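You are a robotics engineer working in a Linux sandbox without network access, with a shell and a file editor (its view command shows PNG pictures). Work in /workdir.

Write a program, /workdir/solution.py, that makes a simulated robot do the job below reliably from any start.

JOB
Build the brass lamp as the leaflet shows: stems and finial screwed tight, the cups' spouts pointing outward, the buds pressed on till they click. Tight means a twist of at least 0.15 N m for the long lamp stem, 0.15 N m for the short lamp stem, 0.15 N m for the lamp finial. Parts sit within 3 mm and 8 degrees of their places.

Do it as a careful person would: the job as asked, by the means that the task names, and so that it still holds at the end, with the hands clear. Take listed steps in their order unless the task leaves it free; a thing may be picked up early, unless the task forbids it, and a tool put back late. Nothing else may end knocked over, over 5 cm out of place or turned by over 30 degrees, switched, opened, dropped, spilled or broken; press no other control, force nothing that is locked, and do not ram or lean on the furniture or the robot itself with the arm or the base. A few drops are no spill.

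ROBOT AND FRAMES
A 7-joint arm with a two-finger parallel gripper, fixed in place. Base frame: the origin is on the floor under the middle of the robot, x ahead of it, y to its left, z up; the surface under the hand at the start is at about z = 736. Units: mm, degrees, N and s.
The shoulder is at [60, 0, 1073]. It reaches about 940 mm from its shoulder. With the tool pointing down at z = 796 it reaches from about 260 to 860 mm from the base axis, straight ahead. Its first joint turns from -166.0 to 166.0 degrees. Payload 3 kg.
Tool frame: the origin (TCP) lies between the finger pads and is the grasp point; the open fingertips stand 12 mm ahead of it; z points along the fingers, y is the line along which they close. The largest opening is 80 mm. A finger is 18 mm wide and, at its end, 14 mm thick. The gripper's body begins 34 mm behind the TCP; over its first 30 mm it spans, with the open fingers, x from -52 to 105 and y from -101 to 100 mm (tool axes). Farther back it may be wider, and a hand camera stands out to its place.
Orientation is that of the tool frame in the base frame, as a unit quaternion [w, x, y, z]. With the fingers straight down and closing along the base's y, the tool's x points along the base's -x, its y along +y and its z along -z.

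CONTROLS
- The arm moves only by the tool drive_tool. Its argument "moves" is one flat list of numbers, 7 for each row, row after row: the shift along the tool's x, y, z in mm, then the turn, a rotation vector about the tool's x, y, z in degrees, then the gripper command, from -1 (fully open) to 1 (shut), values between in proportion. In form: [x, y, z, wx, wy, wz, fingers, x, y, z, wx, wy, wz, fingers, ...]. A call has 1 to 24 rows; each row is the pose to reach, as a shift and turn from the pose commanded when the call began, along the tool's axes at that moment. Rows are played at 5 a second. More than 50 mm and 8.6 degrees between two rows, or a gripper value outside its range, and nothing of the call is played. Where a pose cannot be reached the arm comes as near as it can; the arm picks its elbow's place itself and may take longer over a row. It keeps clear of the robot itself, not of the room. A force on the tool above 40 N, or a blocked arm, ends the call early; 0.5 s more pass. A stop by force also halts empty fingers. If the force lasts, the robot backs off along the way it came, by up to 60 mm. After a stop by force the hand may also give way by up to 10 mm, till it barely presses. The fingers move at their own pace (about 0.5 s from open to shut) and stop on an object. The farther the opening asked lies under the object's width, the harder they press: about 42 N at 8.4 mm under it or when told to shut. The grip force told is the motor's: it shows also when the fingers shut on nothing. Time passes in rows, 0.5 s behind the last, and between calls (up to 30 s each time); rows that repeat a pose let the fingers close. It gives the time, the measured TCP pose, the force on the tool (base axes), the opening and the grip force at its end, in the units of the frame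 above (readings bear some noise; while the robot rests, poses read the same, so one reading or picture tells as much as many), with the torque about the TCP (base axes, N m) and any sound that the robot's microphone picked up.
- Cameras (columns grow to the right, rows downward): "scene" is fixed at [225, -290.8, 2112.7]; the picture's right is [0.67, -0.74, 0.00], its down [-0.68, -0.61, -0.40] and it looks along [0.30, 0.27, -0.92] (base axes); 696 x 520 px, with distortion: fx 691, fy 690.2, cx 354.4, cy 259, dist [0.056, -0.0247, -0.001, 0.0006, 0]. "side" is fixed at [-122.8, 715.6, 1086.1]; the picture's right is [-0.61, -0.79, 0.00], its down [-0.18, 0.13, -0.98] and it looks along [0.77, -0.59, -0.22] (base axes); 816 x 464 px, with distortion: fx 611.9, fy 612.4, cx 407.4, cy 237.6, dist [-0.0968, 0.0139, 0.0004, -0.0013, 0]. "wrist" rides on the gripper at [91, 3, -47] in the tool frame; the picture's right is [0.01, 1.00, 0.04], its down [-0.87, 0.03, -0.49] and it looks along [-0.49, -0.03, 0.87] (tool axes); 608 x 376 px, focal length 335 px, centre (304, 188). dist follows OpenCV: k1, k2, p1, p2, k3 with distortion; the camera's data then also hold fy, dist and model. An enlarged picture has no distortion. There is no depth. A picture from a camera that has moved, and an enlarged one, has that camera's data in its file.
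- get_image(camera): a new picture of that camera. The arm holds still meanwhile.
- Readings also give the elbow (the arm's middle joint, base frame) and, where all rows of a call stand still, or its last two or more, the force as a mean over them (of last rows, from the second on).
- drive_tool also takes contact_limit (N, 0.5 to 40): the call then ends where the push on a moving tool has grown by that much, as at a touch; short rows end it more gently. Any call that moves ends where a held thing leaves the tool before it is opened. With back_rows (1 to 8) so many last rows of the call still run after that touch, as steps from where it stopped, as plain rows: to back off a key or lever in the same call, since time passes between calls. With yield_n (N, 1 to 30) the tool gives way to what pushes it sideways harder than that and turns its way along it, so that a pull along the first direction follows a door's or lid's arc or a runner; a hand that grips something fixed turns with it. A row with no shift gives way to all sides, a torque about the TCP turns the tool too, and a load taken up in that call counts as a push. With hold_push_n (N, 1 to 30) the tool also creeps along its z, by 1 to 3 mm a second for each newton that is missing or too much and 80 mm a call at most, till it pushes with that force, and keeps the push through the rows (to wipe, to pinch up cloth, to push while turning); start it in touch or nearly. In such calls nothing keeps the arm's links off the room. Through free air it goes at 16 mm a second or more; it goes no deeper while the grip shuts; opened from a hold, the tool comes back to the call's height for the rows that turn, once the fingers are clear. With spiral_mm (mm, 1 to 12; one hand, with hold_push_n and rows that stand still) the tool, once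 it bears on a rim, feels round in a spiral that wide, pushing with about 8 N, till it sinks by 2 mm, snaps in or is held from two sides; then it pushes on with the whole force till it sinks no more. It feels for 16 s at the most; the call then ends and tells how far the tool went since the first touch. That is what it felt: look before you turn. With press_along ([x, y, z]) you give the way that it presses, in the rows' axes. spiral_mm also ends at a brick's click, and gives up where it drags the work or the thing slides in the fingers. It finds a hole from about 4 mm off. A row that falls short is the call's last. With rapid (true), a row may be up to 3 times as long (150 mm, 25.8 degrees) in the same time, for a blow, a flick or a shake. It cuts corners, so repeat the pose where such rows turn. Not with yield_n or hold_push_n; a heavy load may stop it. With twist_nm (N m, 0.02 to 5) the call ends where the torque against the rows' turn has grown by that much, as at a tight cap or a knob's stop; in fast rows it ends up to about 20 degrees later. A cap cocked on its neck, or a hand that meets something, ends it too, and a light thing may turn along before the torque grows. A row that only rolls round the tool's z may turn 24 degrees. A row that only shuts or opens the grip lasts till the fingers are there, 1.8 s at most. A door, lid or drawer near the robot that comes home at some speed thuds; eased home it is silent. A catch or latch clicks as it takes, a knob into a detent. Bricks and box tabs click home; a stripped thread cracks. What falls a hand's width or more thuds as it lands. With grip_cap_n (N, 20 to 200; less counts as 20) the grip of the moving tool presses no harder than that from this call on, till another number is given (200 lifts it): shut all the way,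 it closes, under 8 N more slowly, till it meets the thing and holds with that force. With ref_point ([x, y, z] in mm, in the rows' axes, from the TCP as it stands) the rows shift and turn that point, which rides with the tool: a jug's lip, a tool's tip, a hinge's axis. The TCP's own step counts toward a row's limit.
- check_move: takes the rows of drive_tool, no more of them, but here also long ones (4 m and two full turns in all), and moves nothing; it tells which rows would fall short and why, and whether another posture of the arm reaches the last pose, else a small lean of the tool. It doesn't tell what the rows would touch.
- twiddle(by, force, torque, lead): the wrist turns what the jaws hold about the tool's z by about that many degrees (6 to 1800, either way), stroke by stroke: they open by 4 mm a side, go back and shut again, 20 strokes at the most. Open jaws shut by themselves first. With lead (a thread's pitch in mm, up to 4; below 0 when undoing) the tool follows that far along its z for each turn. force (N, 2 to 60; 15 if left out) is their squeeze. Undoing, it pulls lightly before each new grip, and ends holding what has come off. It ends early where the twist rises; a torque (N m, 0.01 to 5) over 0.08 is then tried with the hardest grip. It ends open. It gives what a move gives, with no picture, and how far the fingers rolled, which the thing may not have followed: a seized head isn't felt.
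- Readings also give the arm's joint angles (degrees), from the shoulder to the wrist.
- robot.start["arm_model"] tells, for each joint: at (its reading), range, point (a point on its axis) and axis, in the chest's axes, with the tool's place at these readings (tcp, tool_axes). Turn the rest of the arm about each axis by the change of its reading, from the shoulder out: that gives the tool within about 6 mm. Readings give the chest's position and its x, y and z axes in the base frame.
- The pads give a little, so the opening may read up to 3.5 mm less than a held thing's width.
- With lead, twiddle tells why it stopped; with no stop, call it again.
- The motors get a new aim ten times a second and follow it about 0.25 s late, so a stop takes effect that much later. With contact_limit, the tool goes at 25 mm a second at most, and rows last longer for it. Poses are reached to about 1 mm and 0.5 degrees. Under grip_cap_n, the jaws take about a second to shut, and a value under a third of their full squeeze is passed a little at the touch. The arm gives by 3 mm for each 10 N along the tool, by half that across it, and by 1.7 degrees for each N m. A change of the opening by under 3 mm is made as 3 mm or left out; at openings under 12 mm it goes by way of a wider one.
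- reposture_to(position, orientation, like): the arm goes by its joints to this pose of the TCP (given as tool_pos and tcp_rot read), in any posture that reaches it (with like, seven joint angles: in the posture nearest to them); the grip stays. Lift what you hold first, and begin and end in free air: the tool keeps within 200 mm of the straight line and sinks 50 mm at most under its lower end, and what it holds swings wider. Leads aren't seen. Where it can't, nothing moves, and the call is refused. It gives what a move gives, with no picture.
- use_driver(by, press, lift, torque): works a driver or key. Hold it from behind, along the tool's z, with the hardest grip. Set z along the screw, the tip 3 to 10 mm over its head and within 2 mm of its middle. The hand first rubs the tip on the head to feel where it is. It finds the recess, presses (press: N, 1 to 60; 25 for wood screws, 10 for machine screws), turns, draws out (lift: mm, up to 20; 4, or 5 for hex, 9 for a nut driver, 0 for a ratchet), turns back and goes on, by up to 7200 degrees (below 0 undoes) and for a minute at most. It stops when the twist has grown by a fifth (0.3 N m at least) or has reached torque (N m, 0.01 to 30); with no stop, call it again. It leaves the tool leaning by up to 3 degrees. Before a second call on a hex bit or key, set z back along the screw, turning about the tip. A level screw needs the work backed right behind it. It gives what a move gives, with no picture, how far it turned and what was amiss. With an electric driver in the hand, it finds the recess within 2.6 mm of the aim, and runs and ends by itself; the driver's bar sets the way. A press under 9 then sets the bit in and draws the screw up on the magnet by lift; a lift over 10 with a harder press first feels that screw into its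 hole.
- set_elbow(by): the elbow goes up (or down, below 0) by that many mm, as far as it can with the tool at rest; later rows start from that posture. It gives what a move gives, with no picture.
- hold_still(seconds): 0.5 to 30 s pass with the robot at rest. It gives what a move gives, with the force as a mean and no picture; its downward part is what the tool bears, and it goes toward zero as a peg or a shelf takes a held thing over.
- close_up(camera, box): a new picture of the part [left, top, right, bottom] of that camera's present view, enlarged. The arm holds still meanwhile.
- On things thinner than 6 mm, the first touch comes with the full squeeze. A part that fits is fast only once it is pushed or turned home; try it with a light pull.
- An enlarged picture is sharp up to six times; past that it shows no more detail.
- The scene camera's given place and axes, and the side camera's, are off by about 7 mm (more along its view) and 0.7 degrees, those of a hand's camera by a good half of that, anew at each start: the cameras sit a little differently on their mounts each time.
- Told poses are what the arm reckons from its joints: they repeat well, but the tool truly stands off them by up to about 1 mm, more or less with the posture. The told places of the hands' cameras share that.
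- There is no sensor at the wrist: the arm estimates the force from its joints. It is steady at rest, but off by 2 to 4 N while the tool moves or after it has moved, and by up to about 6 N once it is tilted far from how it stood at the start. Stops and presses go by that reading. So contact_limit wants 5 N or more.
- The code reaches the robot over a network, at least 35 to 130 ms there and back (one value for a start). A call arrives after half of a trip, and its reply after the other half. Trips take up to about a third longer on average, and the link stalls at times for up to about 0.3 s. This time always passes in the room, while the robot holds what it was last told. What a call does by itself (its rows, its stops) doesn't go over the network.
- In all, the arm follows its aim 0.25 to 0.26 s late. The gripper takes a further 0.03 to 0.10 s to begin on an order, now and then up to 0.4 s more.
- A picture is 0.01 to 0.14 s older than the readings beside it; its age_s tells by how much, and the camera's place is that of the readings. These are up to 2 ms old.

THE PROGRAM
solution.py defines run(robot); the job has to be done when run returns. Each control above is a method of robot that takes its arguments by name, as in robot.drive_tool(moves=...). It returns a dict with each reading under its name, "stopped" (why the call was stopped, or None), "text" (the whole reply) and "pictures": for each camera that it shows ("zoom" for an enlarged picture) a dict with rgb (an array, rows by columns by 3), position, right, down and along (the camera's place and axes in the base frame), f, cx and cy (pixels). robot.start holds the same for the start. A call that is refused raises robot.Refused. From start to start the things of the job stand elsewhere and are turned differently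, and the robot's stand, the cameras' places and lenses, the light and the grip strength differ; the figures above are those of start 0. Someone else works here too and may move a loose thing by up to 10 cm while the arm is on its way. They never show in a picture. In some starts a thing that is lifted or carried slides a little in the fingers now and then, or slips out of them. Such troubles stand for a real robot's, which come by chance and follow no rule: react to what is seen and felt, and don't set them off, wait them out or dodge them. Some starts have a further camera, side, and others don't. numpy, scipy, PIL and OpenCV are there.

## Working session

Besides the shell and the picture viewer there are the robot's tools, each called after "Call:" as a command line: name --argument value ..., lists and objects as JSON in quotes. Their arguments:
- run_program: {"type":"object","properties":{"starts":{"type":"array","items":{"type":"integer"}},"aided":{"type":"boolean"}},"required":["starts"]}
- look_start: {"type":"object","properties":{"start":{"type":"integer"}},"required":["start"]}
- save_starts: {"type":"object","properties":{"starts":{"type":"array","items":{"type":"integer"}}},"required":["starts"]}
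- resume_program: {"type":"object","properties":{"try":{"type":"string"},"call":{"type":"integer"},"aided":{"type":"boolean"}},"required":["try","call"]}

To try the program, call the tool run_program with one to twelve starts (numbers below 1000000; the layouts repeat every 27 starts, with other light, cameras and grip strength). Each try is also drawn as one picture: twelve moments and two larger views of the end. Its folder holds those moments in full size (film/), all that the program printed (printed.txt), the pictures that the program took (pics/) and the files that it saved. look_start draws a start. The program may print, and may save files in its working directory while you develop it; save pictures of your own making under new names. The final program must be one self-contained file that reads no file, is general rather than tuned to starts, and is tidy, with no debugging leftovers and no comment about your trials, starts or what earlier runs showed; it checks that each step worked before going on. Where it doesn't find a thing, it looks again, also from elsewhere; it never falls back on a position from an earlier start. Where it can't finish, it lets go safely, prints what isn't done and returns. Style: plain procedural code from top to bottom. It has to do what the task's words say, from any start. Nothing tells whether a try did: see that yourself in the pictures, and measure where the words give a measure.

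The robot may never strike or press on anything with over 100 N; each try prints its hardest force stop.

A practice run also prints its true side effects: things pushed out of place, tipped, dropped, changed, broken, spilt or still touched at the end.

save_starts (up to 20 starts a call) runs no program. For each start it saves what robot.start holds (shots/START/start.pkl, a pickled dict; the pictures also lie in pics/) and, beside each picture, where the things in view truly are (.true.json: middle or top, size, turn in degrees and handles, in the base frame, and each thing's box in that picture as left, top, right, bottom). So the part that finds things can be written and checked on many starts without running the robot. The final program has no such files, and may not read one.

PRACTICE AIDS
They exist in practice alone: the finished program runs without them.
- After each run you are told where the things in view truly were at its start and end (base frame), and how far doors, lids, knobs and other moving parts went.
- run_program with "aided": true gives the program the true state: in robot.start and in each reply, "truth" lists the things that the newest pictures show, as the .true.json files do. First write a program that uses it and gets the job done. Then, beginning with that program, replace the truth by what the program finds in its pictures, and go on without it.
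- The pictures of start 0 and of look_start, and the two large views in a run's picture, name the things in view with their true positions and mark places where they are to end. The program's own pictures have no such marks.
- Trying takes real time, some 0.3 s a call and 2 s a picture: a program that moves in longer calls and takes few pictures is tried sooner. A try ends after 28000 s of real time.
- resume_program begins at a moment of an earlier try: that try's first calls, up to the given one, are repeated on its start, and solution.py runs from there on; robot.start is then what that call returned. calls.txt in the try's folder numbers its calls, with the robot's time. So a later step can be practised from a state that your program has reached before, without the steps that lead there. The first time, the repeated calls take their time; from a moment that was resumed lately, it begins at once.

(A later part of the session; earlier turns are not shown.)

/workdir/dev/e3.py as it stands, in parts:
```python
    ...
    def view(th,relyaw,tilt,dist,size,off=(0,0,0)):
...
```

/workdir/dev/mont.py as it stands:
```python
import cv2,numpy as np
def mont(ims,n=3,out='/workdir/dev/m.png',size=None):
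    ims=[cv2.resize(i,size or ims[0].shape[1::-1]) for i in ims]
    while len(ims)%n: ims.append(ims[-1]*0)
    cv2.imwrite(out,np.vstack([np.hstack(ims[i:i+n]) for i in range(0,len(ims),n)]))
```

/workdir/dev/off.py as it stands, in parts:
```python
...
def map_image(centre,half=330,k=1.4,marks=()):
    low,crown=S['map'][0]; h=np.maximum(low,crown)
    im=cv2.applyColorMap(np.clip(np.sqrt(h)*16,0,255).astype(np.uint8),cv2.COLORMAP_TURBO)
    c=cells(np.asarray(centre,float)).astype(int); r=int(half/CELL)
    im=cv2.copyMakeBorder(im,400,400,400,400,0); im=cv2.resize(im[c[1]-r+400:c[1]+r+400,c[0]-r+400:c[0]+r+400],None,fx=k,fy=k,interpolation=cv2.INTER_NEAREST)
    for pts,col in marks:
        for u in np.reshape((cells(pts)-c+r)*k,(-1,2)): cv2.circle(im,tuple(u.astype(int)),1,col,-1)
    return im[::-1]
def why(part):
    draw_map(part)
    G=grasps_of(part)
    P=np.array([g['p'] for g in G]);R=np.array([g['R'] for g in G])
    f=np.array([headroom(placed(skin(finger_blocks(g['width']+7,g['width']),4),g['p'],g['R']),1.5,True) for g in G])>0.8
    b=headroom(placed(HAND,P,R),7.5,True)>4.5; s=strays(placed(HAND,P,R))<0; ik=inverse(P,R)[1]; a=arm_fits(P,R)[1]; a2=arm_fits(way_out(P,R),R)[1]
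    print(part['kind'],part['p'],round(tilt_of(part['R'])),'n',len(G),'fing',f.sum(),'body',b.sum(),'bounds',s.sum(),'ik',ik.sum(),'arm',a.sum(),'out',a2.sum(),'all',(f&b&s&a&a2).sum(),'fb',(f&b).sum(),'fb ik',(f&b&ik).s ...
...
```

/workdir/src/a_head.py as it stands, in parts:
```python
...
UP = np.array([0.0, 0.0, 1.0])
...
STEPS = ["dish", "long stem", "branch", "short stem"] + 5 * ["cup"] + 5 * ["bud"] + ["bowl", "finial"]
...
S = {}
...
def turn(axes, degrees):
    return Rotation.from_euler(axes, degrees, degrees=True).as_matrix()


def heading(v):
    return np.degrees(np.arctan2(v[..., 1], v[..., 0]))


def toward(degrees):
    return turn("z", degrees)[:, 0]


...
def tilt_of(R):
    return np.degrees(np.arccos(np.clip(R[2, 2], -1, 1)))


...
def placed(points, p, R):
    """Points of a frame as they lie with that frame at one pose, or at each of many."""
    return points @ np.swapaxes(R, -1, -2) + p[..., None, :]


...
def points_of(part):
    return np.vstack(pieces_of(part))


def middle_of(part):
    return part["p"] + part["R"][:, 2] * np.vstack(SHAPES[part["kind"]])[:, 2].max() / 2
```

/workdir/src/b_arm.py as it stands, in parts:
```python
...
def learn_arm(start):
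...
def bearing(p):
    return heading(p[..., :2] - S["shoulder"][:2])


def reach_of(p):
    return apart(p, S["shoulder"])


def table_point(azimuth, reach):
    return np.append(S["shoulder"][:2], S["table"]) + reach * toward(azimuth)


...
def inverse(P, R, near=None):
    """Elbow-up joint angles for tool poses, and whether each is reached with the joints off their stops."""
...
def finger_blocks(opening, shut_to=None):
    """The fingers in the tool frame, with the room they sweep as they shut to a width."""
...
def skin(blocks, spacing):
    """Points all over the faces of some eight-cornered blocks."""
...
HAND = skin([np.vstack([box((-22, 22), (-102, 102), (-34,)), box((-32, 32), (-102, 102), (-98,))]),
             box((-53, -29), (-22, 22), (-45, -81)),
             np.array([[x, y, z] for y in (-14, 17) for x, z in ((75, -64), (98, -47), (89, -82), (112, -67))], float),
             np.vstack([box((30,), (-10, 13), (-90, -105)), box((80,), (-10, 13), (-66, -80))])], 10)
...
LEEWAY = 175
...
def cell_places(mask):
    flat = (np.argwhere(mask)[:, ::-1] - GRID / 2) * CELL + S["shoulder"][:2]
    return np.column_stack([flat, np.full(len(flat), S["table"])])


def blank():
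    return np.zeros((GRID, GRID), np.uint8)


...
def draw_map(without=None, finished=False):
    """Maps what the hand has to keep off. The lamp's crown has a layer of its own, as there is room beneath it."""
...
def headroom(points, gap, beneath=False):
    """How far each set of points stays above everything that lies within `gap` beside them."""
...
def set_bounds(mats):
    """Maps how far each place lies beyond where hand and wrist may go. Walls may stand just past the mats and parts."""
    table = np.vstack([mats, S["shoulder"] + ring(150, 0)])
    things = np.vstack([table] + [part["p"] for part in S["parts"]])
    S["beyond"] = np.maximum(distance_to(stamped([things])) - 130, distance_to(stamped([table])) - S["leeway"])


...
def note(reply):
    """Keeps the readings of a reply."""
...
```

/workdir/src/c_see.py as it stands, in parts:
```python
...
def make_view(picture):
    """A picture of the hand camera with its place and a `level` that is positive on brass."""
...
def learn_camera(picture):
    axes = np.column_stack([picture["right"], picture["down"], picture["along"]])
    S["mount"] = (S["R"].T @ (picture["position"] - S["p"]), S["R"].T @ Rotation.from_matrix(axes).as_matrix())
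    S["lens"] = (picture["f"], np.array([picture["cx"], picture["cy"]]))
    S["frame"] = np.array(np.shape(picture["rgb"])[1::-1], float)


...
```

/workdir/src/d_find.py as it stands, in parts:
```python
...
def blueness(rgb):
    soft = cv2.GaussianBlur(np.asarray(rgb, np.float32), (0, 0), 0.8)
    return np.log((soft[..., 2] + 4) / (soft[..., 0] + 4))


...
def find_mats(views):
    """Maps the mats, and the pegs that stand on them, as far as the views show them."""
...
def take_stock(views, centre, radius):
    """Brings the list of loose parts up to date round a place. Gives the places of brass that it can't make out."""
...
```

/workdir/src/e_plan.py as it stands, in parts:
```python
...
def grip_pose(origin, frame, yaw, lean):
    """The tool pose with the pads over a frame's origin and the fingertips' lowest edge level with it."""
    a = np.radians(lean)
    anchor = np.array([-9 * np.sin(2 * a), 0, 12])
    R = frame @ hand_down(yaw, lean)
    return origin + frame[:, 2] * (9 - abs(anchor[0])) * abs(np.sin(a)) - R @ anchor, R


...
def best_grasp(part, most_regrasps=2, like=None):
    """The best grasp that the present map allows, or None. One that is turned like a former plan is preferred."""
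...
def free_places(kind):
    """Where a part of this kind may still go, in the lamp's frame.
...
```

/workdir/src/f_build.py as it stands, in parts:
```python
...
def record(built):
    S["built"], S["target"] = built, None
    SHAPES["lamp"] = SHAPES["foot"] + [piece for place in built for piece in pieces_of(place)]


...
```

```bash
cd /workdir && python3 - <<'E'
import glob,os,json,numpy as np
run='037_start218'
L=[l.split() for l in open(f'runs/{run}/calls.txt')]
calls=[(int(l[0]),float(l[1])) for l in L if l[3] in('get_image','close_up')]
files=sorted((f for f in glob.glob(f'runs/{run}/pics/*.png') if not os.path.basename(f).startswith('000')),key=lambda f:int(os.path.basename(f).split('_')[0]))
for (c,t),f in zip(calls,files):
    j=json.load(open(f[:-3]+'json')); p=np.array(j['position']); a=np.array(j['along'])
    if np.linalg.norm(p-[850,-375,757])<400 and t>900 and t<1900: print(c,t,os.path.basename(f),p.round(),a.round(2),round(np.linalg.norm(p-[850,-375,757])))
E
ls runs | tail -60 | tr '\n' ' '; ls runs/034_start*/state_* | head -3; cat dev/base.py | head -40
```

```text
444 903.7 492_wrist.png [ 498. -318.  876.] [ 0.48  0.79 -0.37] 375
446 904.8 494_wrist.png [ 550. -349.  875.] [ 0.48  0.79 -0.37] 323
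448 906.1 496_wrist.png [ 563. -325.  817.] [ 0.49  0.79 -0.37] 298
467 937.2 516_wrist.png [ 587. -241.  961.] [-0.06  0.23 -0.97] 359
471 939.8 520_wrist.png [ 521. -215.  914.] [-0.06  0.23 -0.97] 398
474 948.7 523_wrist.png [ 578. -301.  939.] [-0.54  0.24 -0.81] 336
476 949.8 525_wrist.png [ 600. -245.  939.] [-0.54  0.24 -0.81] 335
478 951.2 527_wrist.png [ 601. -245.  874.] [-0.54  0.25 -0.81] 304
590 1134.9 642_wrist.png [ 711. -407.  946.] [ 0.08  0.59 -0.81] 236
592 1136.0 644_wrist.png [ 771. -412.  946.] [ 0.08  0.59 -0.81] 208
594 1137.3 646_wrist.png [ 772. -412.  881.] [ 0.08  0.59 -0.81] 151
600 1148.4 653_zoom.png [ 501. -346.  882.] [ 0.07  0.59 -0.8 ] 372
601 1148.5 654_wrist.png [ 501. -346.  882.] [ 0.07  0.59 -0.8 ] 372
610 1160.6 663_wrist.png [ 502. -346.  938.] [ 0.07  0.59 -0.8 ] 393
612 1161.8 665_wrist.png [ 502. -346.  873.] [ 0.07  0.58 -0.81] 368
614 1166.1 667_wrist.png [ 554. -421.  869.] [ 0.11  0.92 -0.38] 320
616 1167.3 669_wrist.png [ 494. -416.  868.] [ 0.11  0.92 -0.37] 375
618 1168.6 671_wrist.png [ 497. -389.  810.] [ 0.11  0.92 -0.37] 357
636 1196.4 689_wrist.png [ 563. -214.  965.] [-0.05 -0.   -1.  ] 389
638 1197.5 691_wrist.png [ 543. -270.  965.] [-0.05 -0.01 -1.  ] 386
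640 1198.8 693_wrist.png [ 512. -258.  911.] [-0.05 -0.01 -1.  ] 389
666 1236.1 720_wrist.png [ 746. -319.  970.] [ 0.02 -0.14 -0.99] 243
668 1237.2 722_wrist.png [ 806. -320.  969.] [ 0.02 -0.14 -0.99] 224
670 1238.6 724_wrist.png [ 806. -355.  918.] [ 0.03 -0.14 -0.99] 168
710 1298.0 765_wrist.png [ 572. -274. 1003.] [ 0.46 -0.28 -0.84] 385
726 1319.1 781_wrist.png [ 772. -211.  886.] [ 0.4  -0.74 -0.54] 223
728 1321.6 783_wrist.png [ 709. -303.  914.] [ 0.67 -0.34 -0.66] 223
732 1325.7 787_wrist.png [ 670. -410.  885.] [ 0.84  0.12 -0.53] 223
734 1330.1 789_wrist.png [ 664. -296.  946.] [ 0.58 -0.1  -0.8 ] 276
736 1331.1 791_wrist.png [ 657. -355.  946.] [ 0.58 -0.1  -0.81] 271
738 1332.4 793_wrist.png [ 656. -356.  880.] [ 0.58 -0.1  -0.8 ] 230
763 1375.4 819_wrist.png [ 572. -273. 1002.] [ 0.46 -0.28 -0.84] 385
787 1407.5 844_wrist.png [ 640. -339.  966.] [ 0.08 -0.19 -0.98] 299
789 1408.5 846_wrist.png [ 697. -319.  966.] [ 0.08 -0.19 -0.98] 265
791 1409.8 848_wrist.png [ 709. -356.  917.] [ 0.08 -0.19 -0.98] 215
799 1424.2 856_zoom.png [ 530. -363.  831.] [-0.14  0.91 -0.38] 329
800 1424.3 857_wrist.png [ 530. -363.  831.] [-0.14  0.91 -0.38] 329
809 1436.9 866_wrist.png [ 598. -408.  871.] [-0.13  0.91 -0.39] 278
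811 1438.0 868_wrist.png [ 539. -420.  872.] [-0.13  0.91 -0.39] 334
813 1439.3 870_wrist.png [ 535. -394.  813.] [-0.14  0.91 -0.39] 321
817 1444.0 874_wrist.png [ 520. -344.  942.] [-0.04  0.59 -0.81] 380
819 1445.3 876_wrist.png [ 520. -344.  877.] [-0.04  0.59 -0.81] 352
863 1508.7 921_wrist.png [ 571. -275. 1002.] [ 0.46 -0.27 -0.84] 385
877 1529.2 935_wrist.png [ 742. -166.  877.] [ 0.64 -0.68 -0.37] 264
879 1530.5 937_wrist.png [ 699. -209.  877.] [ 0.64 -0.68 -0.37] 254
881 1531.7 939_wrist.png [ 717. -229.  820.] [ 0.64 -0.68 -0.37] 207
913 1577.8 972_wrist.png [ 703. -135. 1038.] [-0.17  0.56 -0.81] 398
916 1581.0 975_wrist.png [ 702. -136.  974.] [-0.17  0.57 -0.81] 355
958 1647.5 1018_zoom.png [ 530. -363.  830.] [-0.14  0.91 -0.39] 328
959 1647.6 1019_wrist.png [ 530. -363.  830.] [-0.14  0.91 -0.39] 329
966 1658.5 1026_wrist.png [ 599. -408.  869.] [-0.14  0.91 -0.39] 277
968 1659.5 1028_wrist.png [ 539. -419.  870.] [-0.14  0.91 -0.39] 333
970 1660.8 1030_wrist.png [ 535. -394.  812.] [-0.14  0.91 -0.39] 320
994 1701.1 1054_wrist.png [ 806. -353.  977.] [ 0.12 -0.06 -0.99] 225
996 1702.3 1056_wrist.png [ 841. -305.  976.] [ 0.12 -0.06 -0.99] 230
998 1703.6 1058_wrist.png [ 868. -326.  926.] [ 0.12 -0.06 -0.99] 177
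1014 1730.0 1074_wrist.png [ 560. -246.  968.] [-0.13 -0.03 -0.99] 382
1016 1731.3 1076_wrist.png [ 525. -247.  919.] [-0.13 -0.02 -0.99] 385
1038 1768.4 1099_wrist.png [ 571. -273. 1003.] [ 0.46 -0.27 -0.85] 385
1062 1797.5 1123_wrist.png [ 771. -212.  886.] [ 0.4  -0.74 -0.54] 222
1064 1800.0 1125_wrist.png [ 708. -304.  914.] [ 0.67 -0.35 -0.66] 223
1068 1804.1 1129_wrist.png [ 670. -409.  886.] [ 0.84  0.12 -0.54] 223
1106 1858.4 1168_wrist.png [ 572. -274. 1003.] [ 0.45 -0.28 -0.85] 385
1120 1877.8 1182_wrist.png [ 772. -212.  886.] [ 0.4  -0.74 -0.54] 223
1122 1880.3 1184_wrist.png [ 709. -303.  913.] [ 0.67 -0.34 -0.66] 222
1126 1884.6 1188_wrist.png [ 671. -409.  886.] [ 0.83  0.12 -0.54] 224
033_start174 033_start175 033_start176 033_start177 033_start178 033_start179 033_start180 033_start181 033_start182 033_start183 033_start184 033_start185 034_start174 034_start175 034_start176 034_start177 034_start178 034_start179 034_start180 034_start181 034_start182 034_start183 034_start184 034_start185 035_start186 035_start187 035_start188 035_start189 035_start190 035_start191 035_start192 035_start193 035_start194 035_start195 035_start196 035_start197 036_start198 036_start199 036_start200 036_start201 036_start202 036_start203 036_start204 036_start205 036_start206 036_start207 036_start208 036_start209 037_start210 037_start211 037_start212 037_start213 037_start214 037_start215 037_start216 037_start217 037_start218 037_start219 037_start220 037_start221 runs/034_start174/state_1022.pkl
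runs/034_start174/state_1052.pkl
runs/034_start174/state_114.pkl
import numpy as np, time, pickle
from scipy.spatial.transform import Rotation as Rot

S = {}

def note(r):
    if "tool_pos" in r:
        w, x, y, z = r["tcp_rot"]
        S["p"] = np.array(r["tool_pos"], float)
        S["R"] = Rot.from_quat([x, y, z, w]).as_matrix()
        S["r"] = r
    return r

def show(tag, r):
    keep = {k: v for k, v in r.items() if k not in ("text", "pictures", "chest position", "chest axes", "elbow", "truth", "arm_model")}
    print(tag, keep)

def grip_value(opening):
    return float(np.clip(1 - opening / 40.0, -1, 1))

def down(yaw, tilt=0.0):
    """tool x toward azimuth yaw; tilt > 0 raises the camera side"""
    a = np.radians(yaw)
    x = np.array([np.cos(a), np.sin(a), 0]); z = np.array([0, 0, -1.0])
    return np.column_stack([x, np.cross(z, x), z]) @ Rot.from_euler("y", tilt, degrees=True).as_matrix()

def go(robot, p, R=None, opening=None, speed=45.0, turn=8.0, hold=0, **kw):
    if opening is not None:
        S["g"] = grip_value(opening)
    R = S["R"] if R is None else R
    while True:
        d = S["R"].T @ (np.asarray(p, float) - S["p"])
        w = Rot.from_matrix(S["R"].T @ R).as_rotvec(degrees=True)
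        n = max(1, int(np.ceil(max(np.linalg.norm(d) / speed, np.linalg.norm(w) / turn))))
        m = min(n, 24 - hold)
        rows = [[*(d * i / n), *(w * i / n), S["g"]] for i in range(1, m + 1)]
        rows += [rows[-1]] * hold
        r = note(robot.drive_tool(moves=[float(v) for row in rows for v in row], **kw))
        if m == n or r["stopped"]:
            return r
```

```bash
cd /workdir && python3 - <<'E'
import cv2,numpy as np
fs=['642','646','720','724','783','787','793','848','1058','1123','1125','1129']
ims=[]
for f in fs:
    im=cv2.resize(cv2.imread(f'runs/037_start218/pics/{f}_wrist.png'),(456,282)); cv2.putText(im,f,(5,20),0,0.7,(255,255,255),2); ims.append(im)
cv2.imwrite('dev/m.png',np.vstack([np.hstack(ims[i:i+3]) for i in range(0,12,3)]))
E
sed -n '666,690p;734,748p' runs/037_start218/calls.txt | tr '\n' ';'
```

```text
666 1236.1 s get_image;667 1237.1 s drive_tool;668 1237.2 s get_image;669 1238.5 s drive_tool;670 1238.6 s get_image;671 1240.3 s drive_tool;672 1243.1 s drive_tool;673 1244.2 s drive_tool;674 1245.7 s drive_tool;675 1246.9 s drive_tool;676 1250.3 s drive_tool;677 1254.9 s drive_tool;678 1255.0 s get_image;679 1257.6 s drive_tool;680 1257.7 s get_image;681 1262.1 s drive_tool;682 1262.2 s get_image;683 1265.8 s drive_tool;684 1265.9 s get_image;685 1269.7 s drive_tool;686 1269.8 s get_image;687 1274.0 s drive_tool;688 1274.1 s get_image;689 1276.3 s drive_tool;690 1276.3 s get_image;734 1330.1 s get_image;735 1331.1 s drive_tool;736 1331.1 s get_image;737 1332.3 s drive_tool;738 1332.4 s get_image;739 1334.2 s drive_tool;740 1336.8 s drive_tool;741 1338.0 s drive_tool;742 1339.1 s drive_tool;743 1342.5 s drive_tool;744 1346.7 s drive_tool;745 1346.8 s get_image;746 1349.4 s drive_tool;747 1349.5 s get_image;748 1353.9 s drive_tool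;
```

View /workdir/dev/m.png

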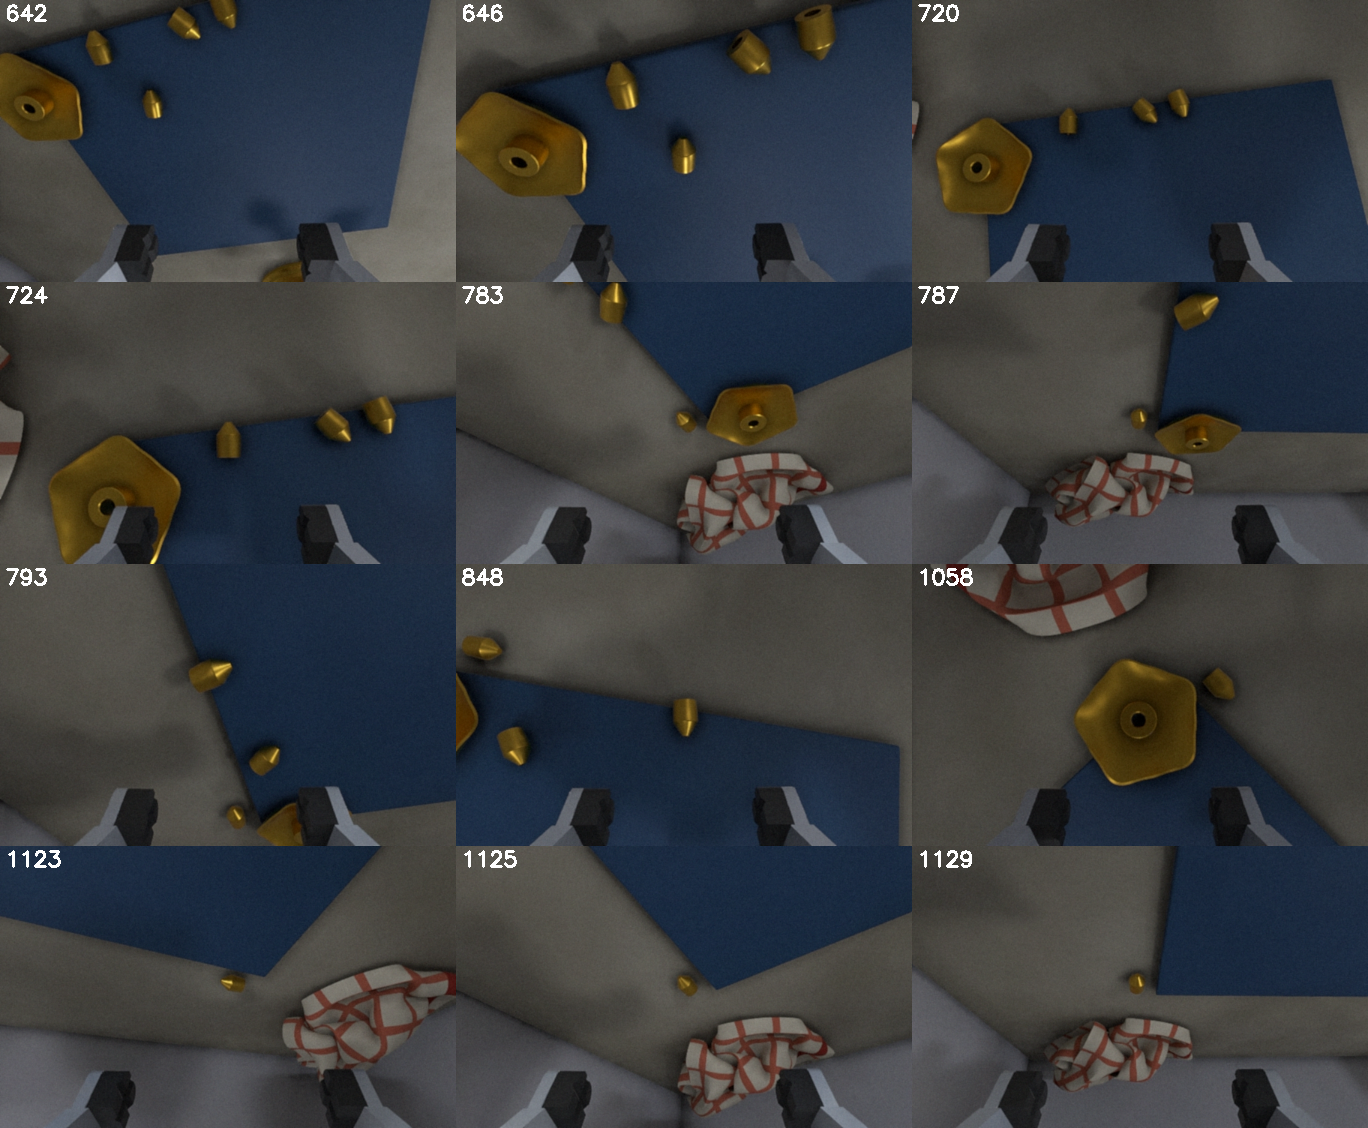

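```bash
cd /workdir && cat dev/off.py; sed -n 1,40p dev/t24.py; sed -n 1,80p src/c_see.py
```

```text
"""offline helpers: from off import *"""
import glob,json,pickle,sys,time
import re
log=lambda *a:None
for f in sorted(glob.glob('/workdir/src/*.py')): exec(compile(re.sub(r'(?m)^( *)#D ',r'\1',open(f).read()),f,'exec'))
from mont import mont
np.set_printoptions(precision=2,suppress=True,linewidth=200,legacy="1.25")
import zlib
def load_state(f):
    S.update(pickle.loads(zlib.decompress(open(f,'rb').read()))); S["failed"]=[x for x in S["failed"] if isinstance(x,dict)]
    SHAPES["lamp"] = SHAPES["foot"] + [x for p in S["built"] for x in pieces_of(p)]
    S["off mats"] = distance_to(stamped([np.vstack([cell_places(S["floor"]), points_of(S["lamp"])])])); set_bounds(cell_places(S["off mats"] == 0))
import os,functools
@functools.cache
def pic_index(run):
    calls=[int(l.split()[0]) for l in open(f'/workdir/runs/{run}/calls.txt') if 'get_image' in l or 'close_up' in l]
    files=sorted((f for f in glob.glob(f'/workdir/runs/{run}/pics/*.png') if not os.path.basename(f).startswith('000')),key=lambda f:int(os.path.basename(f).split('_')[0]))
    op={}; o=80; own=[]
    for l in open(f'/workdir/runs/{run}/log.txt'):
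        if l.startswith('  #'):
            m=re.search(r' op=([\d.]+)',l); o=float(m[1]) if m else o; op[int(l.split()[0][1:])]=o
    calls=[c for c in calls if c in op]
    return {c:(f,op[c]) for c,f in zip(calls,files)}
def load_view(run,n):
    f,opening=pic_index(run)[n]; j=json.load(open(f[:-3]+'json'))
    j['rgb']=cv2.imread(f)[...,::-1]
    A=Rotation.from_matrix(np.column_stack([j['right'],j['down'],j['along']])).as_matrix()
    S['R']=A@S['mount'][1].T; S['p']=np.array(j['position'])-S['R']@S['mount'][0]; S['opening']=opening
    return dict(make_view(j),n=n)
def load_views(run,a,b): return [load_view(run,n) for n in pic_index(run) if a<=n<=b]
def states(run): return sorted(int(re.findall(r'state_(\d+)',f)[0]) for f in glob.glob(f'/workdir/runs/{run}/state_*.pkl'))
def state_before(run,n):
    k=max([s for s in states(run) if s<=n] or states(run)[:1]); load_state(f'/workdir/runs/{run}/state_{k}.pkl'); return k
def draw(v,items,k=2,crop=None,level=True):
    im=cv2.resize(v['rgb'][...,::-1].copy(),None,fx=k,fy=k,interpolation=cv2.INTER_CUBIC)
    if level:
        m=(cv2.resize(v['level'],None,fx=k,fy=k)>0).astype(np.uint8); cv2.drawContours(im,cv2.findContours(m,1,1)[0],-1,(255,255,0),1)
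    for pieces,p,R in items:
        for u in outline(v,SHAPES[pieces] if isinstance(pieces,str) else pieces,p,R)[1]:
            cv2.circle(im,tuple(np.round((u+0.5)*k-0.5).astype(int)),1,(0,0,255),-1)
    return im if crop is None else im[crop[1]*k:crop[3]*k,crop[0]*k:crop[2]*k]
NAMES = {"lamp foot": "foot", "round drip dish": "dish", "five-armed lamp branch": "branch", "five-lipped oil bowl": "bowl", "spouted oil cup": "cup", "long lamp stem": "long stem", "short lamp stem": "short stem", "lamp finial": "finial", "lamp bud": "bud"}
def revive(v):
    S['p'],S['R']=v['tool']; A=v['told'][1]
    return make_view(dict(rgb=v['rgb'],position=v['told'][0],right=A[:,0],down=A[:,1],along=A[:,2],f=v['f'],cx=v['centre'][0]+.5,cy=v['centre'][1]+.5))
def load_survey(n):
    w,c,near,T,st=pickle.load(open(f'/workdir/runs/013_start{n}/survey.pkl','rb')); S.clear(); S.update(st)
    return [revive(v) for v in w],[revive(v) for v in c],[revive(v) for v in near],(T['things'] if isinstance(T,dict) else T)
def map_image(centre,half=330,k=1.4,marks=()):
    low,crown=S['map'][0]; h=np.maximum(low,crown)
    im=cv2.applyColorMap(np.clip(np.sqrt(h)*16,0,255).astype(np.uint8),cv2.COLORMAP_TURBO)
    c=cells(np.asarray(centre,float)).astype(int); r=int(half/CELL)
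    im=cv2.copyMakeBorder(im,400,400,400,400,0); im=cv2.resize(im[c[1]-r+400:c[1]+r+400,c[0]-r+400:c[0]+r+400],None,fx=k,fy=k,interpolation=cv2.INTER_NEAREST)
    for pts,col in marks:
        for u in np.reshape((cells(pts)-c+r)*k,(-1,2)): cv2.circle(im,tuple(u.astype(int)),1,col,-1)
    return im[::-1]
def why(part):
    draw_map(part)
    G=grasps_of(part)
    P=np.array([g['p'] for g in G]);R=np.array([g['R'] for g in G])
    f=np.array([headroom(placed(skin(finger_blocks(g['width']+7,g['width']),4),g['p'],g['R']),1.5,True) for g in G])>0.8
    b=headroom(placed(HAND,P,R),7.5,True)>4.5; s=strays(placed(HAND,P,R))<0; ik=inverse(P,R)[1]; a=arm_fits(P,R)[1]; a2=arm_fits(way_out(P,R),R)[1]
    print(part['kind'],part['p'],round(tilt_of(part['R'])),'n',len(G),'fing',f.sum(),'body',b.sum(),'bounds',s.sum(),'ik',ik.sum(),'arm',a.sum(),'out',a2.sum(),'all',(f&b&s&a&a2).sum(),'fb',(f&b).sum(),'fb ik',(f&b&ik).sum())
def brief(g): return g and {k:(round(float(v),1) if np.ndim(v)==0 else v) for k,v in dict(g,R=180-tilt_of(g['R'])).items()}
from off import *
import off
load_state('/workdir/runs/028_start160/state_1014.pkl'); print(S['table'],S['lamp']['p'],[ (p['kind'],p['p']) for p in S['parts']])
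S['failed']=[]
for tilt,dz in ((90,0),(88,0),(88,-.5),(90,-1),(90,-2),(92,0)):
    part={'kind':'finial','p':np.array([528.,-238,S['table']+13.9+dz]),'R':turn('ZYZ',[181,tilt,180])}
    S['parts']=[part]; S['R']=hand_down(181); S['p']=part['p']+70*UP
    print(tilt,dz,brief(plan_grasp(part)))
g=[g for g in grasps_of(part) if g['regrasps']==2 and abs(tilt_of(g['R'])-180)<3 and g['R'][0,0]<0][0]
S['held']=dict(moved(part,-g['R'].T@g['p'],g['R'].T),taken=(g['p'],g['R'])); S['parts']=[]; S['opening']=26
bg=off.best_grasp
def spy(part,*a):
    r=bg(part,*a); print('   ',part['p'],round(heading(part['R'][:,2])),brief(r)); return r
off.best_grasp=spy
o=plan_set_down(); print(brief(o),heading(as_left(o)['R'][:,2]))
S['held']['left']=[o['R']]
t=time.time(); o=plan_set_down(); print(brief(o),heading(as_left(o)['R'][:,2]),time.time()-t)
S['held']['left']+=[o['R']]
o=plan_set_down(); print(brief(o),heading(as_left(o)['R'][:,2]))


# ---------------------------------------------------------------- seeing

def yellowness(rgb):
    """High on brass, about zero on the table and negative on the mats, in light and shade alike."""
    soft = cv2.GaussianBlur(np.asarray(rgb, np.float32), (0, 0), 0.7)
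    return np.log((soft[..., 1] + 4) / (soft[..., 2] + 4))


def make_view(picture):
    """A picture of the hand camera with its place and a `level` that is positive on brass."""
    tone = yellowness(picture["rgb"])
    near = cv2.dilate((tone > 0.42).astype(np.uint8), disc(7))
    far = (1 - near).astype(np.float32)
    ground = cv2.blur(tone * far, (5, 5)) / np.maximum(cv2.blur(far, (5, 5)), 1e-3)
    nearest = distance_transform_edt(near, return_distances=False, return_indices=True)
    ground = cv2.dilate(ground[tuple(nearest)], disc(7))
    axes = np.column_stack([picture["right"], picture["down"], picture["along"]])
    view = {"rgb": np.asarray(picture["rgb"], np.uint8),
            "level": tone - np.where(near, ground + 0.25 * (0.85 - ground), 0.42).astype(np.float32),
            "told": (np.array(picture["position"], float), Rotation.from_matrix(axes).as_matrix()),
            "f": picture["f"], "centre": np.array([picture["cx"], picture["cy"]]) - 0.5,
            "held": [in_hand()] if S["held"] else []}
    #D view["tool"] = (S["p"], S["R"])
    place_view(view)
    fingers = silhouette(view, finger_blocks(S["opening"]), S["p"], S["R"])
    view["hidden"] = view["fingers"] = cv2.dilate(fingers, disc(int(view["f"] / 70)))
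    return view


def hide(views, parts):
    """Marks what these parts, the fingers and what they hold cover in the views."""
    for view in views:
        mask = np.zeros_like(view["fingers"])
        for part in parts + view["held"]:
            if shows(view, middle_of(part), -130):
                mask |= silhouette(view, SHAPES[part["kind"]], part["p"], part["R"])
        view["hidden"] = view["fingers"] | cv2.dilate(mask, disc(int(view["f"] / 140) + 1))


def shows(view, point, margin=0.0):
    """Whether a point lies inside a view by a margin in mm."""
    depth = (point - view["eye"]) @ view["axes"][:, 2]
    pixel = project(view, point)
    return depth > 20 and min(*pixel, *(view["level"].shape[::-1] - pixel)) * depth / view["f"] > margin


def place_view(view):
    """Applies the camera's calibration to the place that was told for a view."""
    position, axes = view["told"]
    view["eye"] = position + axes @ S["fix"][:3]
    view["axes"] = axes @ Rotation.from_rotvec(S["fix"][3:]).as_matrix()


def project(view, points):
    d = (points - view["eye"]) @ view["axes"]
    return d[..., :2] / np.maximum(d[..., 2:], 1.0) * view["f"] + view["centre"]


def rays_of(view, pixels):
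    flat = (np.asarray(pixels, float) - view["centre"]) / view["f"]
    return np.concatenate([flat, np.ones_like(flat[..., :1])], -1) @ view["axes"].T


def onto_plane(view, pixels, z):
    """Where the rays through some pixels meet the level plane at height z."""
    rays = rays_of(view, pixels)
    return view["eye"] + rays * (z - view["eye"][2]) / np.minimum(rays[..., 2:], -0.05)


def fill_hull(mask, pixels):
    order = cv2.convexHull(pixels.astype(np.float32), returnPoints=False)[:, 0]
    cv2.fillConvexPoly(mask, np.round(np.clip(pixels[order], -3e4, 3e4) * 16).astype(np.int32), 1, shift=4)
    return order


def silhouette(view, pieces, p, R):
    mask = np.zeros(view["level"].shape, np.uint8)
    for piece in pieces:
```

Call:
save_starts --starts '[218]'

```text
shots/218: start.pkl, pics/000_scene.true.json, pics/000_wrist.true.json, pics/000_side.true.json
```

```bash
cd /workdir && cat > dev/s218.py <<'E'
from off import *
import off
st=pickle.load(open('/workdir/shots/218/start.pkl','rb'))
S.update(robot=None, heard="", held=None, jaws=80, table=749.5, lamp=None, parts=[], goal=None, failed=[], checked=0, leeway=LEEWAY, stale=True, upset=False, calibrated=True)
S.update({name: blank() for name in ("floor", "blue", "pegs", "leaflets", "off mats")})
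record([]); note(st); learn_arm(st); learn_camera(st['pictures']['wrist']); S['fix']=np.zeros(6)
S['lamp']={'kind':'lamp','p':np.array([650,23,749.5]),'R':turn('z',5)}
built=[]
for k in STEPS[:13]:
    built.append(free_places(k)[0]); record(built)
def lv(n):
    f=f'/workdir/runs/037_start218/pics/{n}_wrist.png'; j=json.load(open(f[:-3]+'json')); j['rgb']=cv2.imread(f)[...,::-1]
    A=Rotation.from_matrix(np.column_stack([j['right'],j['down'],j['along']])).as_matrix()
    S['R']=A@S['mount'][1].T; S['p']=np.array(j['position'])-S['R']@S['mount'][0]; S['opening']=80
    return make_view(j)
if os.path.exists('/workdir/dev/s218.pkl'):
    S.update(pickle.load(open('/workdir/dev/s218.pkl','rb')))
else:
    ns=sorted(int(os.path.basename(f).split('_')[0]) for f in glob.glob('/workdir/runs/037_start218/pics/*_wrist.png'))
    views=[lv(n) for n in ns if 1078<=n<=1130]
    tones = np.concatenate([blueness(view["rgb"])[(view["level"] < 0) & (view["fingers"] == 0)] for view in views])
    S["mat tone"] = np.percentile(tones, [35, 95]).mean(); S['search']=170
    find_mats(views[:-3]); take_stock(views,S['shoulder'],np.inf); set_bounds(cell_places(S["off mats"] == 0))
    pickle.dump(dict(S),open('/workdir/dev/s218.pkl','wb'))
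if __name__=='__main__':
    for p in S['parts']: print(p['kind'],p['p'],middle_of(p),round(tilt_of(p['R'])),round(heading(p['R'][:,2])),reach_of(middle_of(p)),bearing(p['p']))
    bud=[p for p in S['parts'] if p['kind']=='bud'][0]
    why(bud); print(S['arm']['range'],S['shoulder'])
    cv2.imwrite('/workdir/dev/m.png',map_image(bud['p'],90,6,[(points_of(bud),(255,255,255))]))
    S['floor'][:]=0; why(bud)
E
cd dev && time python3 s218.py
```

```text
bowl [ 517.   -249.37  746.19] [ 517.   -249.37  754.19] 0 163 520.6933192671572 -28.61451743023051
bud [ 876.47 -382.82  755.6 ] [ 865.93 -383.41  755.6 ] 90 -177 892.5752127528417 -25.117883114166368
bud [ 876.47 -382.82  755.6 ] 90 n 750 fing 0 body 564 bounds 605 ik 1 arm 1 out 128 all 0 fb 0 fb ik 0
[[-164.  164.]
 [ -99.   99.]
 [-164.  164.]
 [   6.  174.]
 [-164.  164.]
 [ -33.  179.]
 [-209.  119.]] [  59.9    0.  1073.1]
bud [ 876.47 -382.82  755.6 ] 90 n 750 fing 30 body 623 bounds 605 ik 1 arm 1 out 128 all 0 fb 30 fb ik 0
real	0m5.817s
user	0m6.226s
sys	0m0.254s
```

View /workdir/dev/m.png

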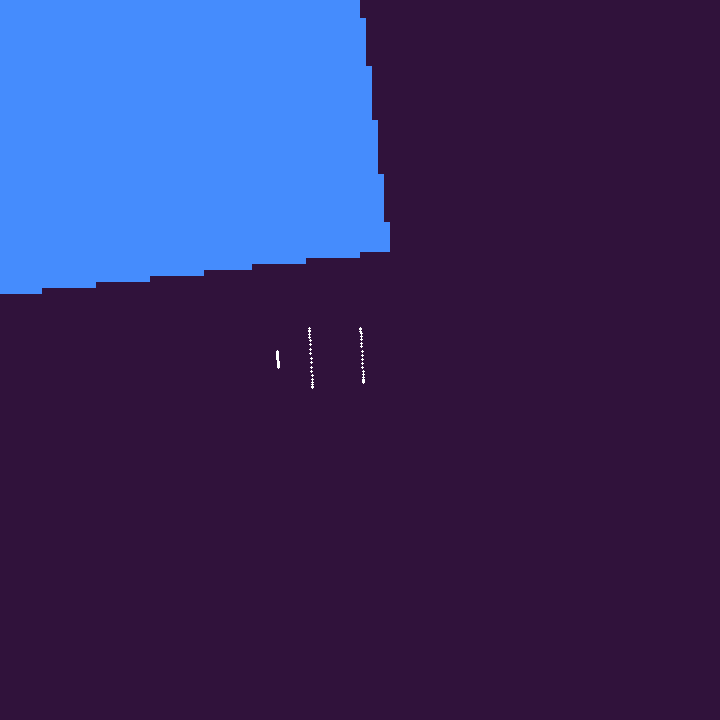

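```bash
cd /workdir/dev && cat > t25.py <<'E'
from s218 import *
S['table']=748.3; S['floor'][:]=0; S['parts']=[]; draw_map(); S['beyond'][:]=-100
fing=skin(finger_blocks(22,15),4)
print('lean: max reach for yaw off radial 0,15,30,45,60 ; body clearance')
for lean in (0,15,30,44,48,52,56,60,-20,-32,-37):
    out=[]
    for off_ in (0,15,-15,30,-30,45,-45,60):
        rs=np.arange(700,1000,4)
        PR=[grip_pose(table_point(-25,r)+2*UP,np.eye(3),-25+off_+(0 if lean>0 else 180),lean) for r in rs]
        P,R=map(np.array,zip(*PR))
        if (R[0,:2,2]@toward(-25)[:2])<-0.01:
            PR=[grip_pose(table_point(-25,r)+2*UP,np.eye(3),-25+off_+(180 if lean>0 else 0),lean) for r in rs]; P,R=map(np.array,zip(*PR))
        q,ok=inverse(P,R); out.append(int(rs[ok].max()) if ok.any() else 0)
        if off_==0: qq=q[ok][-1].round() if ok.any() else None
    print(lean,out,round(headroom(placed(HAND,P[0],R[0]),1.5),1),round(headroom(placed(fing,P[0],R[0]),1.5),1),qq)
E
python3 t25.py
```

```text
lean: max reach for yaw off radial 0,15,30,45,60 ; body clearance
0 [796, 796, 796, 796, 796, 796, 796, 796] 48.0 2.0 [-25.  77.   0.  39.  -0.  64.   0.]
15 [840, 812, 840, 0, 836, 0, 828, 764] 43.1 2.0 [ -25.   79.    0.   40.   -0.   46. -180.]
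30 [876, 856, 872, 0, 864, 800, 852, 836] 29.4 2.0 [ -25.   85.    0.   34.   -0.   31. -180.]
44 [892, 844, 888, 0, 884, 868, 868, 844] 12.4 2.0 [ -25.   89.    0.   35.   -0.   12. -180.]
48 [892, 832, 892, 0, 884, 868, 872, 844] 7.4 2.0 [ -25.   88.    0.   38.   -0.    6. -180.]
52 [892, 820, 0, 0, 888, 872, 872, 844] 2.4 2.0 [ -25.   89.    0.   38.   -0.    0. -180.]
56 [888, 816, 0, 752, 888, 872, 872, 844] -2.6 2.0 [ -25.   89.   -0.   42.   -0.   -7. -180.]
60 [884, 828, 812, 0, 888, 876, 876, 844] -7.6 2.0 [ -25.   90.   -0.   43.    0.  -13. -180.]
-20 [852, 852, 852, 848, 848, 836, 836, 824] 27.0 2.0 [-25.  80.   0.  40.  -0.  40.   0.]
-32 [876, 876, 876, 868, 868, 856, 856, 836] 4.9 2.0 [-25.  83.   0.  40.  -0.  26.   0.]
-37 [884, 884, 884, 876, 876, 860, 860, 840] -4.4 2.0 [-25.  85.   0.  38.  -0.  20.   0.]
```

```bash
cd /workdir/dev && cat > t26.py <<'E'
from s218 import *
from multiprocessing import Pool
S['table']=748.3; S['floor'][:]=0; S['pegs'][:]=0; S['parts']=[]; S['beyond'][:]=-100; draw_map()
def one(a):
    kind,tilt,r,h=a
    part={'kind':kind,'p':np.zeros(3),'R':turn('ZYZ',[-25+h,tilt,180])}
    part['p']+=table_point(-25,r)-middle_of(part); part['p'][2]+=S['table']-points_of(part)[:,2].min()
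    g=best_grasp(part)
    return str(g['regrasps']) if g else '.'
if __name__=='__main__':
  t=time.time()
  with Pool(8) as pool:
    for kind,tilt in (('bud',90),('bud',122),('bud',0),('cup',0),('cup',180),('finial',91.2),('short stem',92.6),('long stem',90),('bowl',0)):
        print(kind,tilt)
        for r in (850,870,880,890,900,910):
            print('  ',r,''.join(pool.map(one,[(kind,tilt,r,h) for h in range(0,360,15 if tilt or kind=='cup' else 360)])))
  print(time.time()-t)
E
nproc; OMP_NUM_THREADS=1 python3 t26.py
```

```text
2
bud 90
   850 222222222111111122222222
   870 222222222111111122222222
   880 222222222211122222222222
   890 2222222222.112.222222222
   900 ........................
   910 ........................
bud 122
   850 222222222222222222222222
   870 222222222222222222222222
   880 222222222222222222222222
   890 222222222222222222222222
   900 ........................
   910 ........................
bud 0
   850 1
   870 1
   880 1
   890 1
   900 .
   910 .
cup 0
   850 111111111111111111111111
   870 11111..1111111111..11111
   880 1111....11111111....1111
   890 1111.....1111111.....111
   900 ........................
   910 ........................
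cup 180
   850 111111111111111111111111
   870 11111..1111111111..11111
   880 1111...111111111...11111
   890 1111.....1111111.....111
   900 ........................
   910 ........................
finial 91.2
   850 222222221111111112222222
   870 222222222111111122222222
   880 222222222111111122222222
   890 22222.222221112.222.2222
   900 ..22..22..2...2..2..222.
   910 ........................
short stem 92.6
   850 222222221111111112222222
   870 22222222211111112.222222
   880 22222..2211111112...2222
   890 22222....1111121....2222
   900 22.2.......111.......2.2
   910 ........................
long stem 90
   850 222222211111111111222222
   870 222222.21111111112.22222
   880 22222..2111111111..22222
   890 22222....1111111....2222
   900 222.......1111.2.....222
   910 222........22.........22
bowl 0
   850 0
   870 0
   880 1
   890 1
   900 .
   910 .
247.7170307636261
```

```bash
cd /workdir && awk 'NF>4' runs/037_start217/calls.txt | head; cat runs/037_start217/printed.txt; grep -n "twiddle" runs/037_start217/calls.txt | tr '\n' ';'; echo; grep -n "twiddle" runs/035_start192/calls.txt | tr '\n' ';'; echo; grep -n "twiddle" runs/037_start210/calls.txt | tr '\n' ';'; echo; grep -h "stopped=" runs/0{2[5-9],3[0-4]}_start*/log.txt | grep -v "stopped=TOUCH" | sed -E 's/.*#[0-9]+ ([a-z_]+) .*stopped=/\1 /' | cut -c1-110 | sed -E 's/[0-9.-]+/N/g' | sort | uniq -c | sort -rn | head -20
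```

```text
The lamp is built.
228:228 394.0 s twiddle;229:229 438.1 s twiddle;230:230 450.3 s twiddle;290:290 604.8 s twiddle;291:291 649.1 s twiddle;292:292 660.4 s twiddle;722:722 1355.5 s twiddle;723:723 1415.6 s twiddle;724:724 1449.7 s twiddle;725:725 1461.3 s twiddle;
302:302 483.7 s twiddle;303:303 527.9 s twiddle;304:304 533.3 s twiddle;392:392 723.9 s twiddle;393:393 769.3 s twiddle;394:394 781.2 s twiddle;910:910 1587.3 s twiddle;911:911 1647.2 s twiddle;912:912 1681.1 s twiddle;913:913 1693.2 s twiddle;
178:178 325.6 s twiddle;179:179 369.1 s twiddle;180:180 382.1 s twiddle;242:242 548.9 s twiddle;243:243 589.5 s twiddle;244:244 594.7 s twiddle;736:736 1388.7 s twiddle;737:737 1464.7 s twiddle;738:738 1476.7 s twiddle;
    651 drive_tool stopped in row N: TOUCH the tool got t=N p=[N,N,N] F=[N,N,N] T=[N,N
    610 drive_tool stopped in row N: TOUCH the tool got t=N p=[N,N,N] F=[N,N,N] T=[N,N,N
    457 drive_tool stopped in row N: TOUCH the tool got t=N p=[N,N,N] F=[N,N,N] T=[N,N,
    179 drive_tool stopped in row N: it sank and bears again,or is held from two sides; the commanded pose is now the 
     99 twiddle the twist at the wrist rose to the torque asked for t=N p=[N,N,N] F=[N,N,N] mF
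     84 twiddle the twist at the wrist rose to the torque asked for t=N p=[N,N,N] F=[N,N,N] mF=
     42 twiddle the twist at the wrist rose to the torque asked for t=N p=[N,N,N] F=[N,N,N] m
     39 twiddle the twist at the wrist rose to the torque asked for t=N p=[N,N,N] F=[N,N,N] mF=[
     22 drive_tool stopped in row N: the held thing left the tool; the commanded pose is now the measured one t=N 
     17 drive_tool stopped in row N: the held thing left the tool; the commanded pose is now the measured one t=N
      9 twiddle the twist at the wrist rose to the torque asked for t=N p=[N,N,N] F=[N,N,N] 
      4 twiddle the twist at the wrist rose to the torque asked for t=N p=[N,N,N] F=[N,N,N] mF=[N
      4 drive_tool stopped in row N: TOUCH the tool got t=N p=[N,N,N] F=[N,N,N] T=[N,N,N]
      1 twiddle the force on the tool passed its limit at N N (the readings are from after the stop); the commanded p
      1 drive_tool stopped in row N: the force on the tool passed its limit at N N (the readings are from after the s
```

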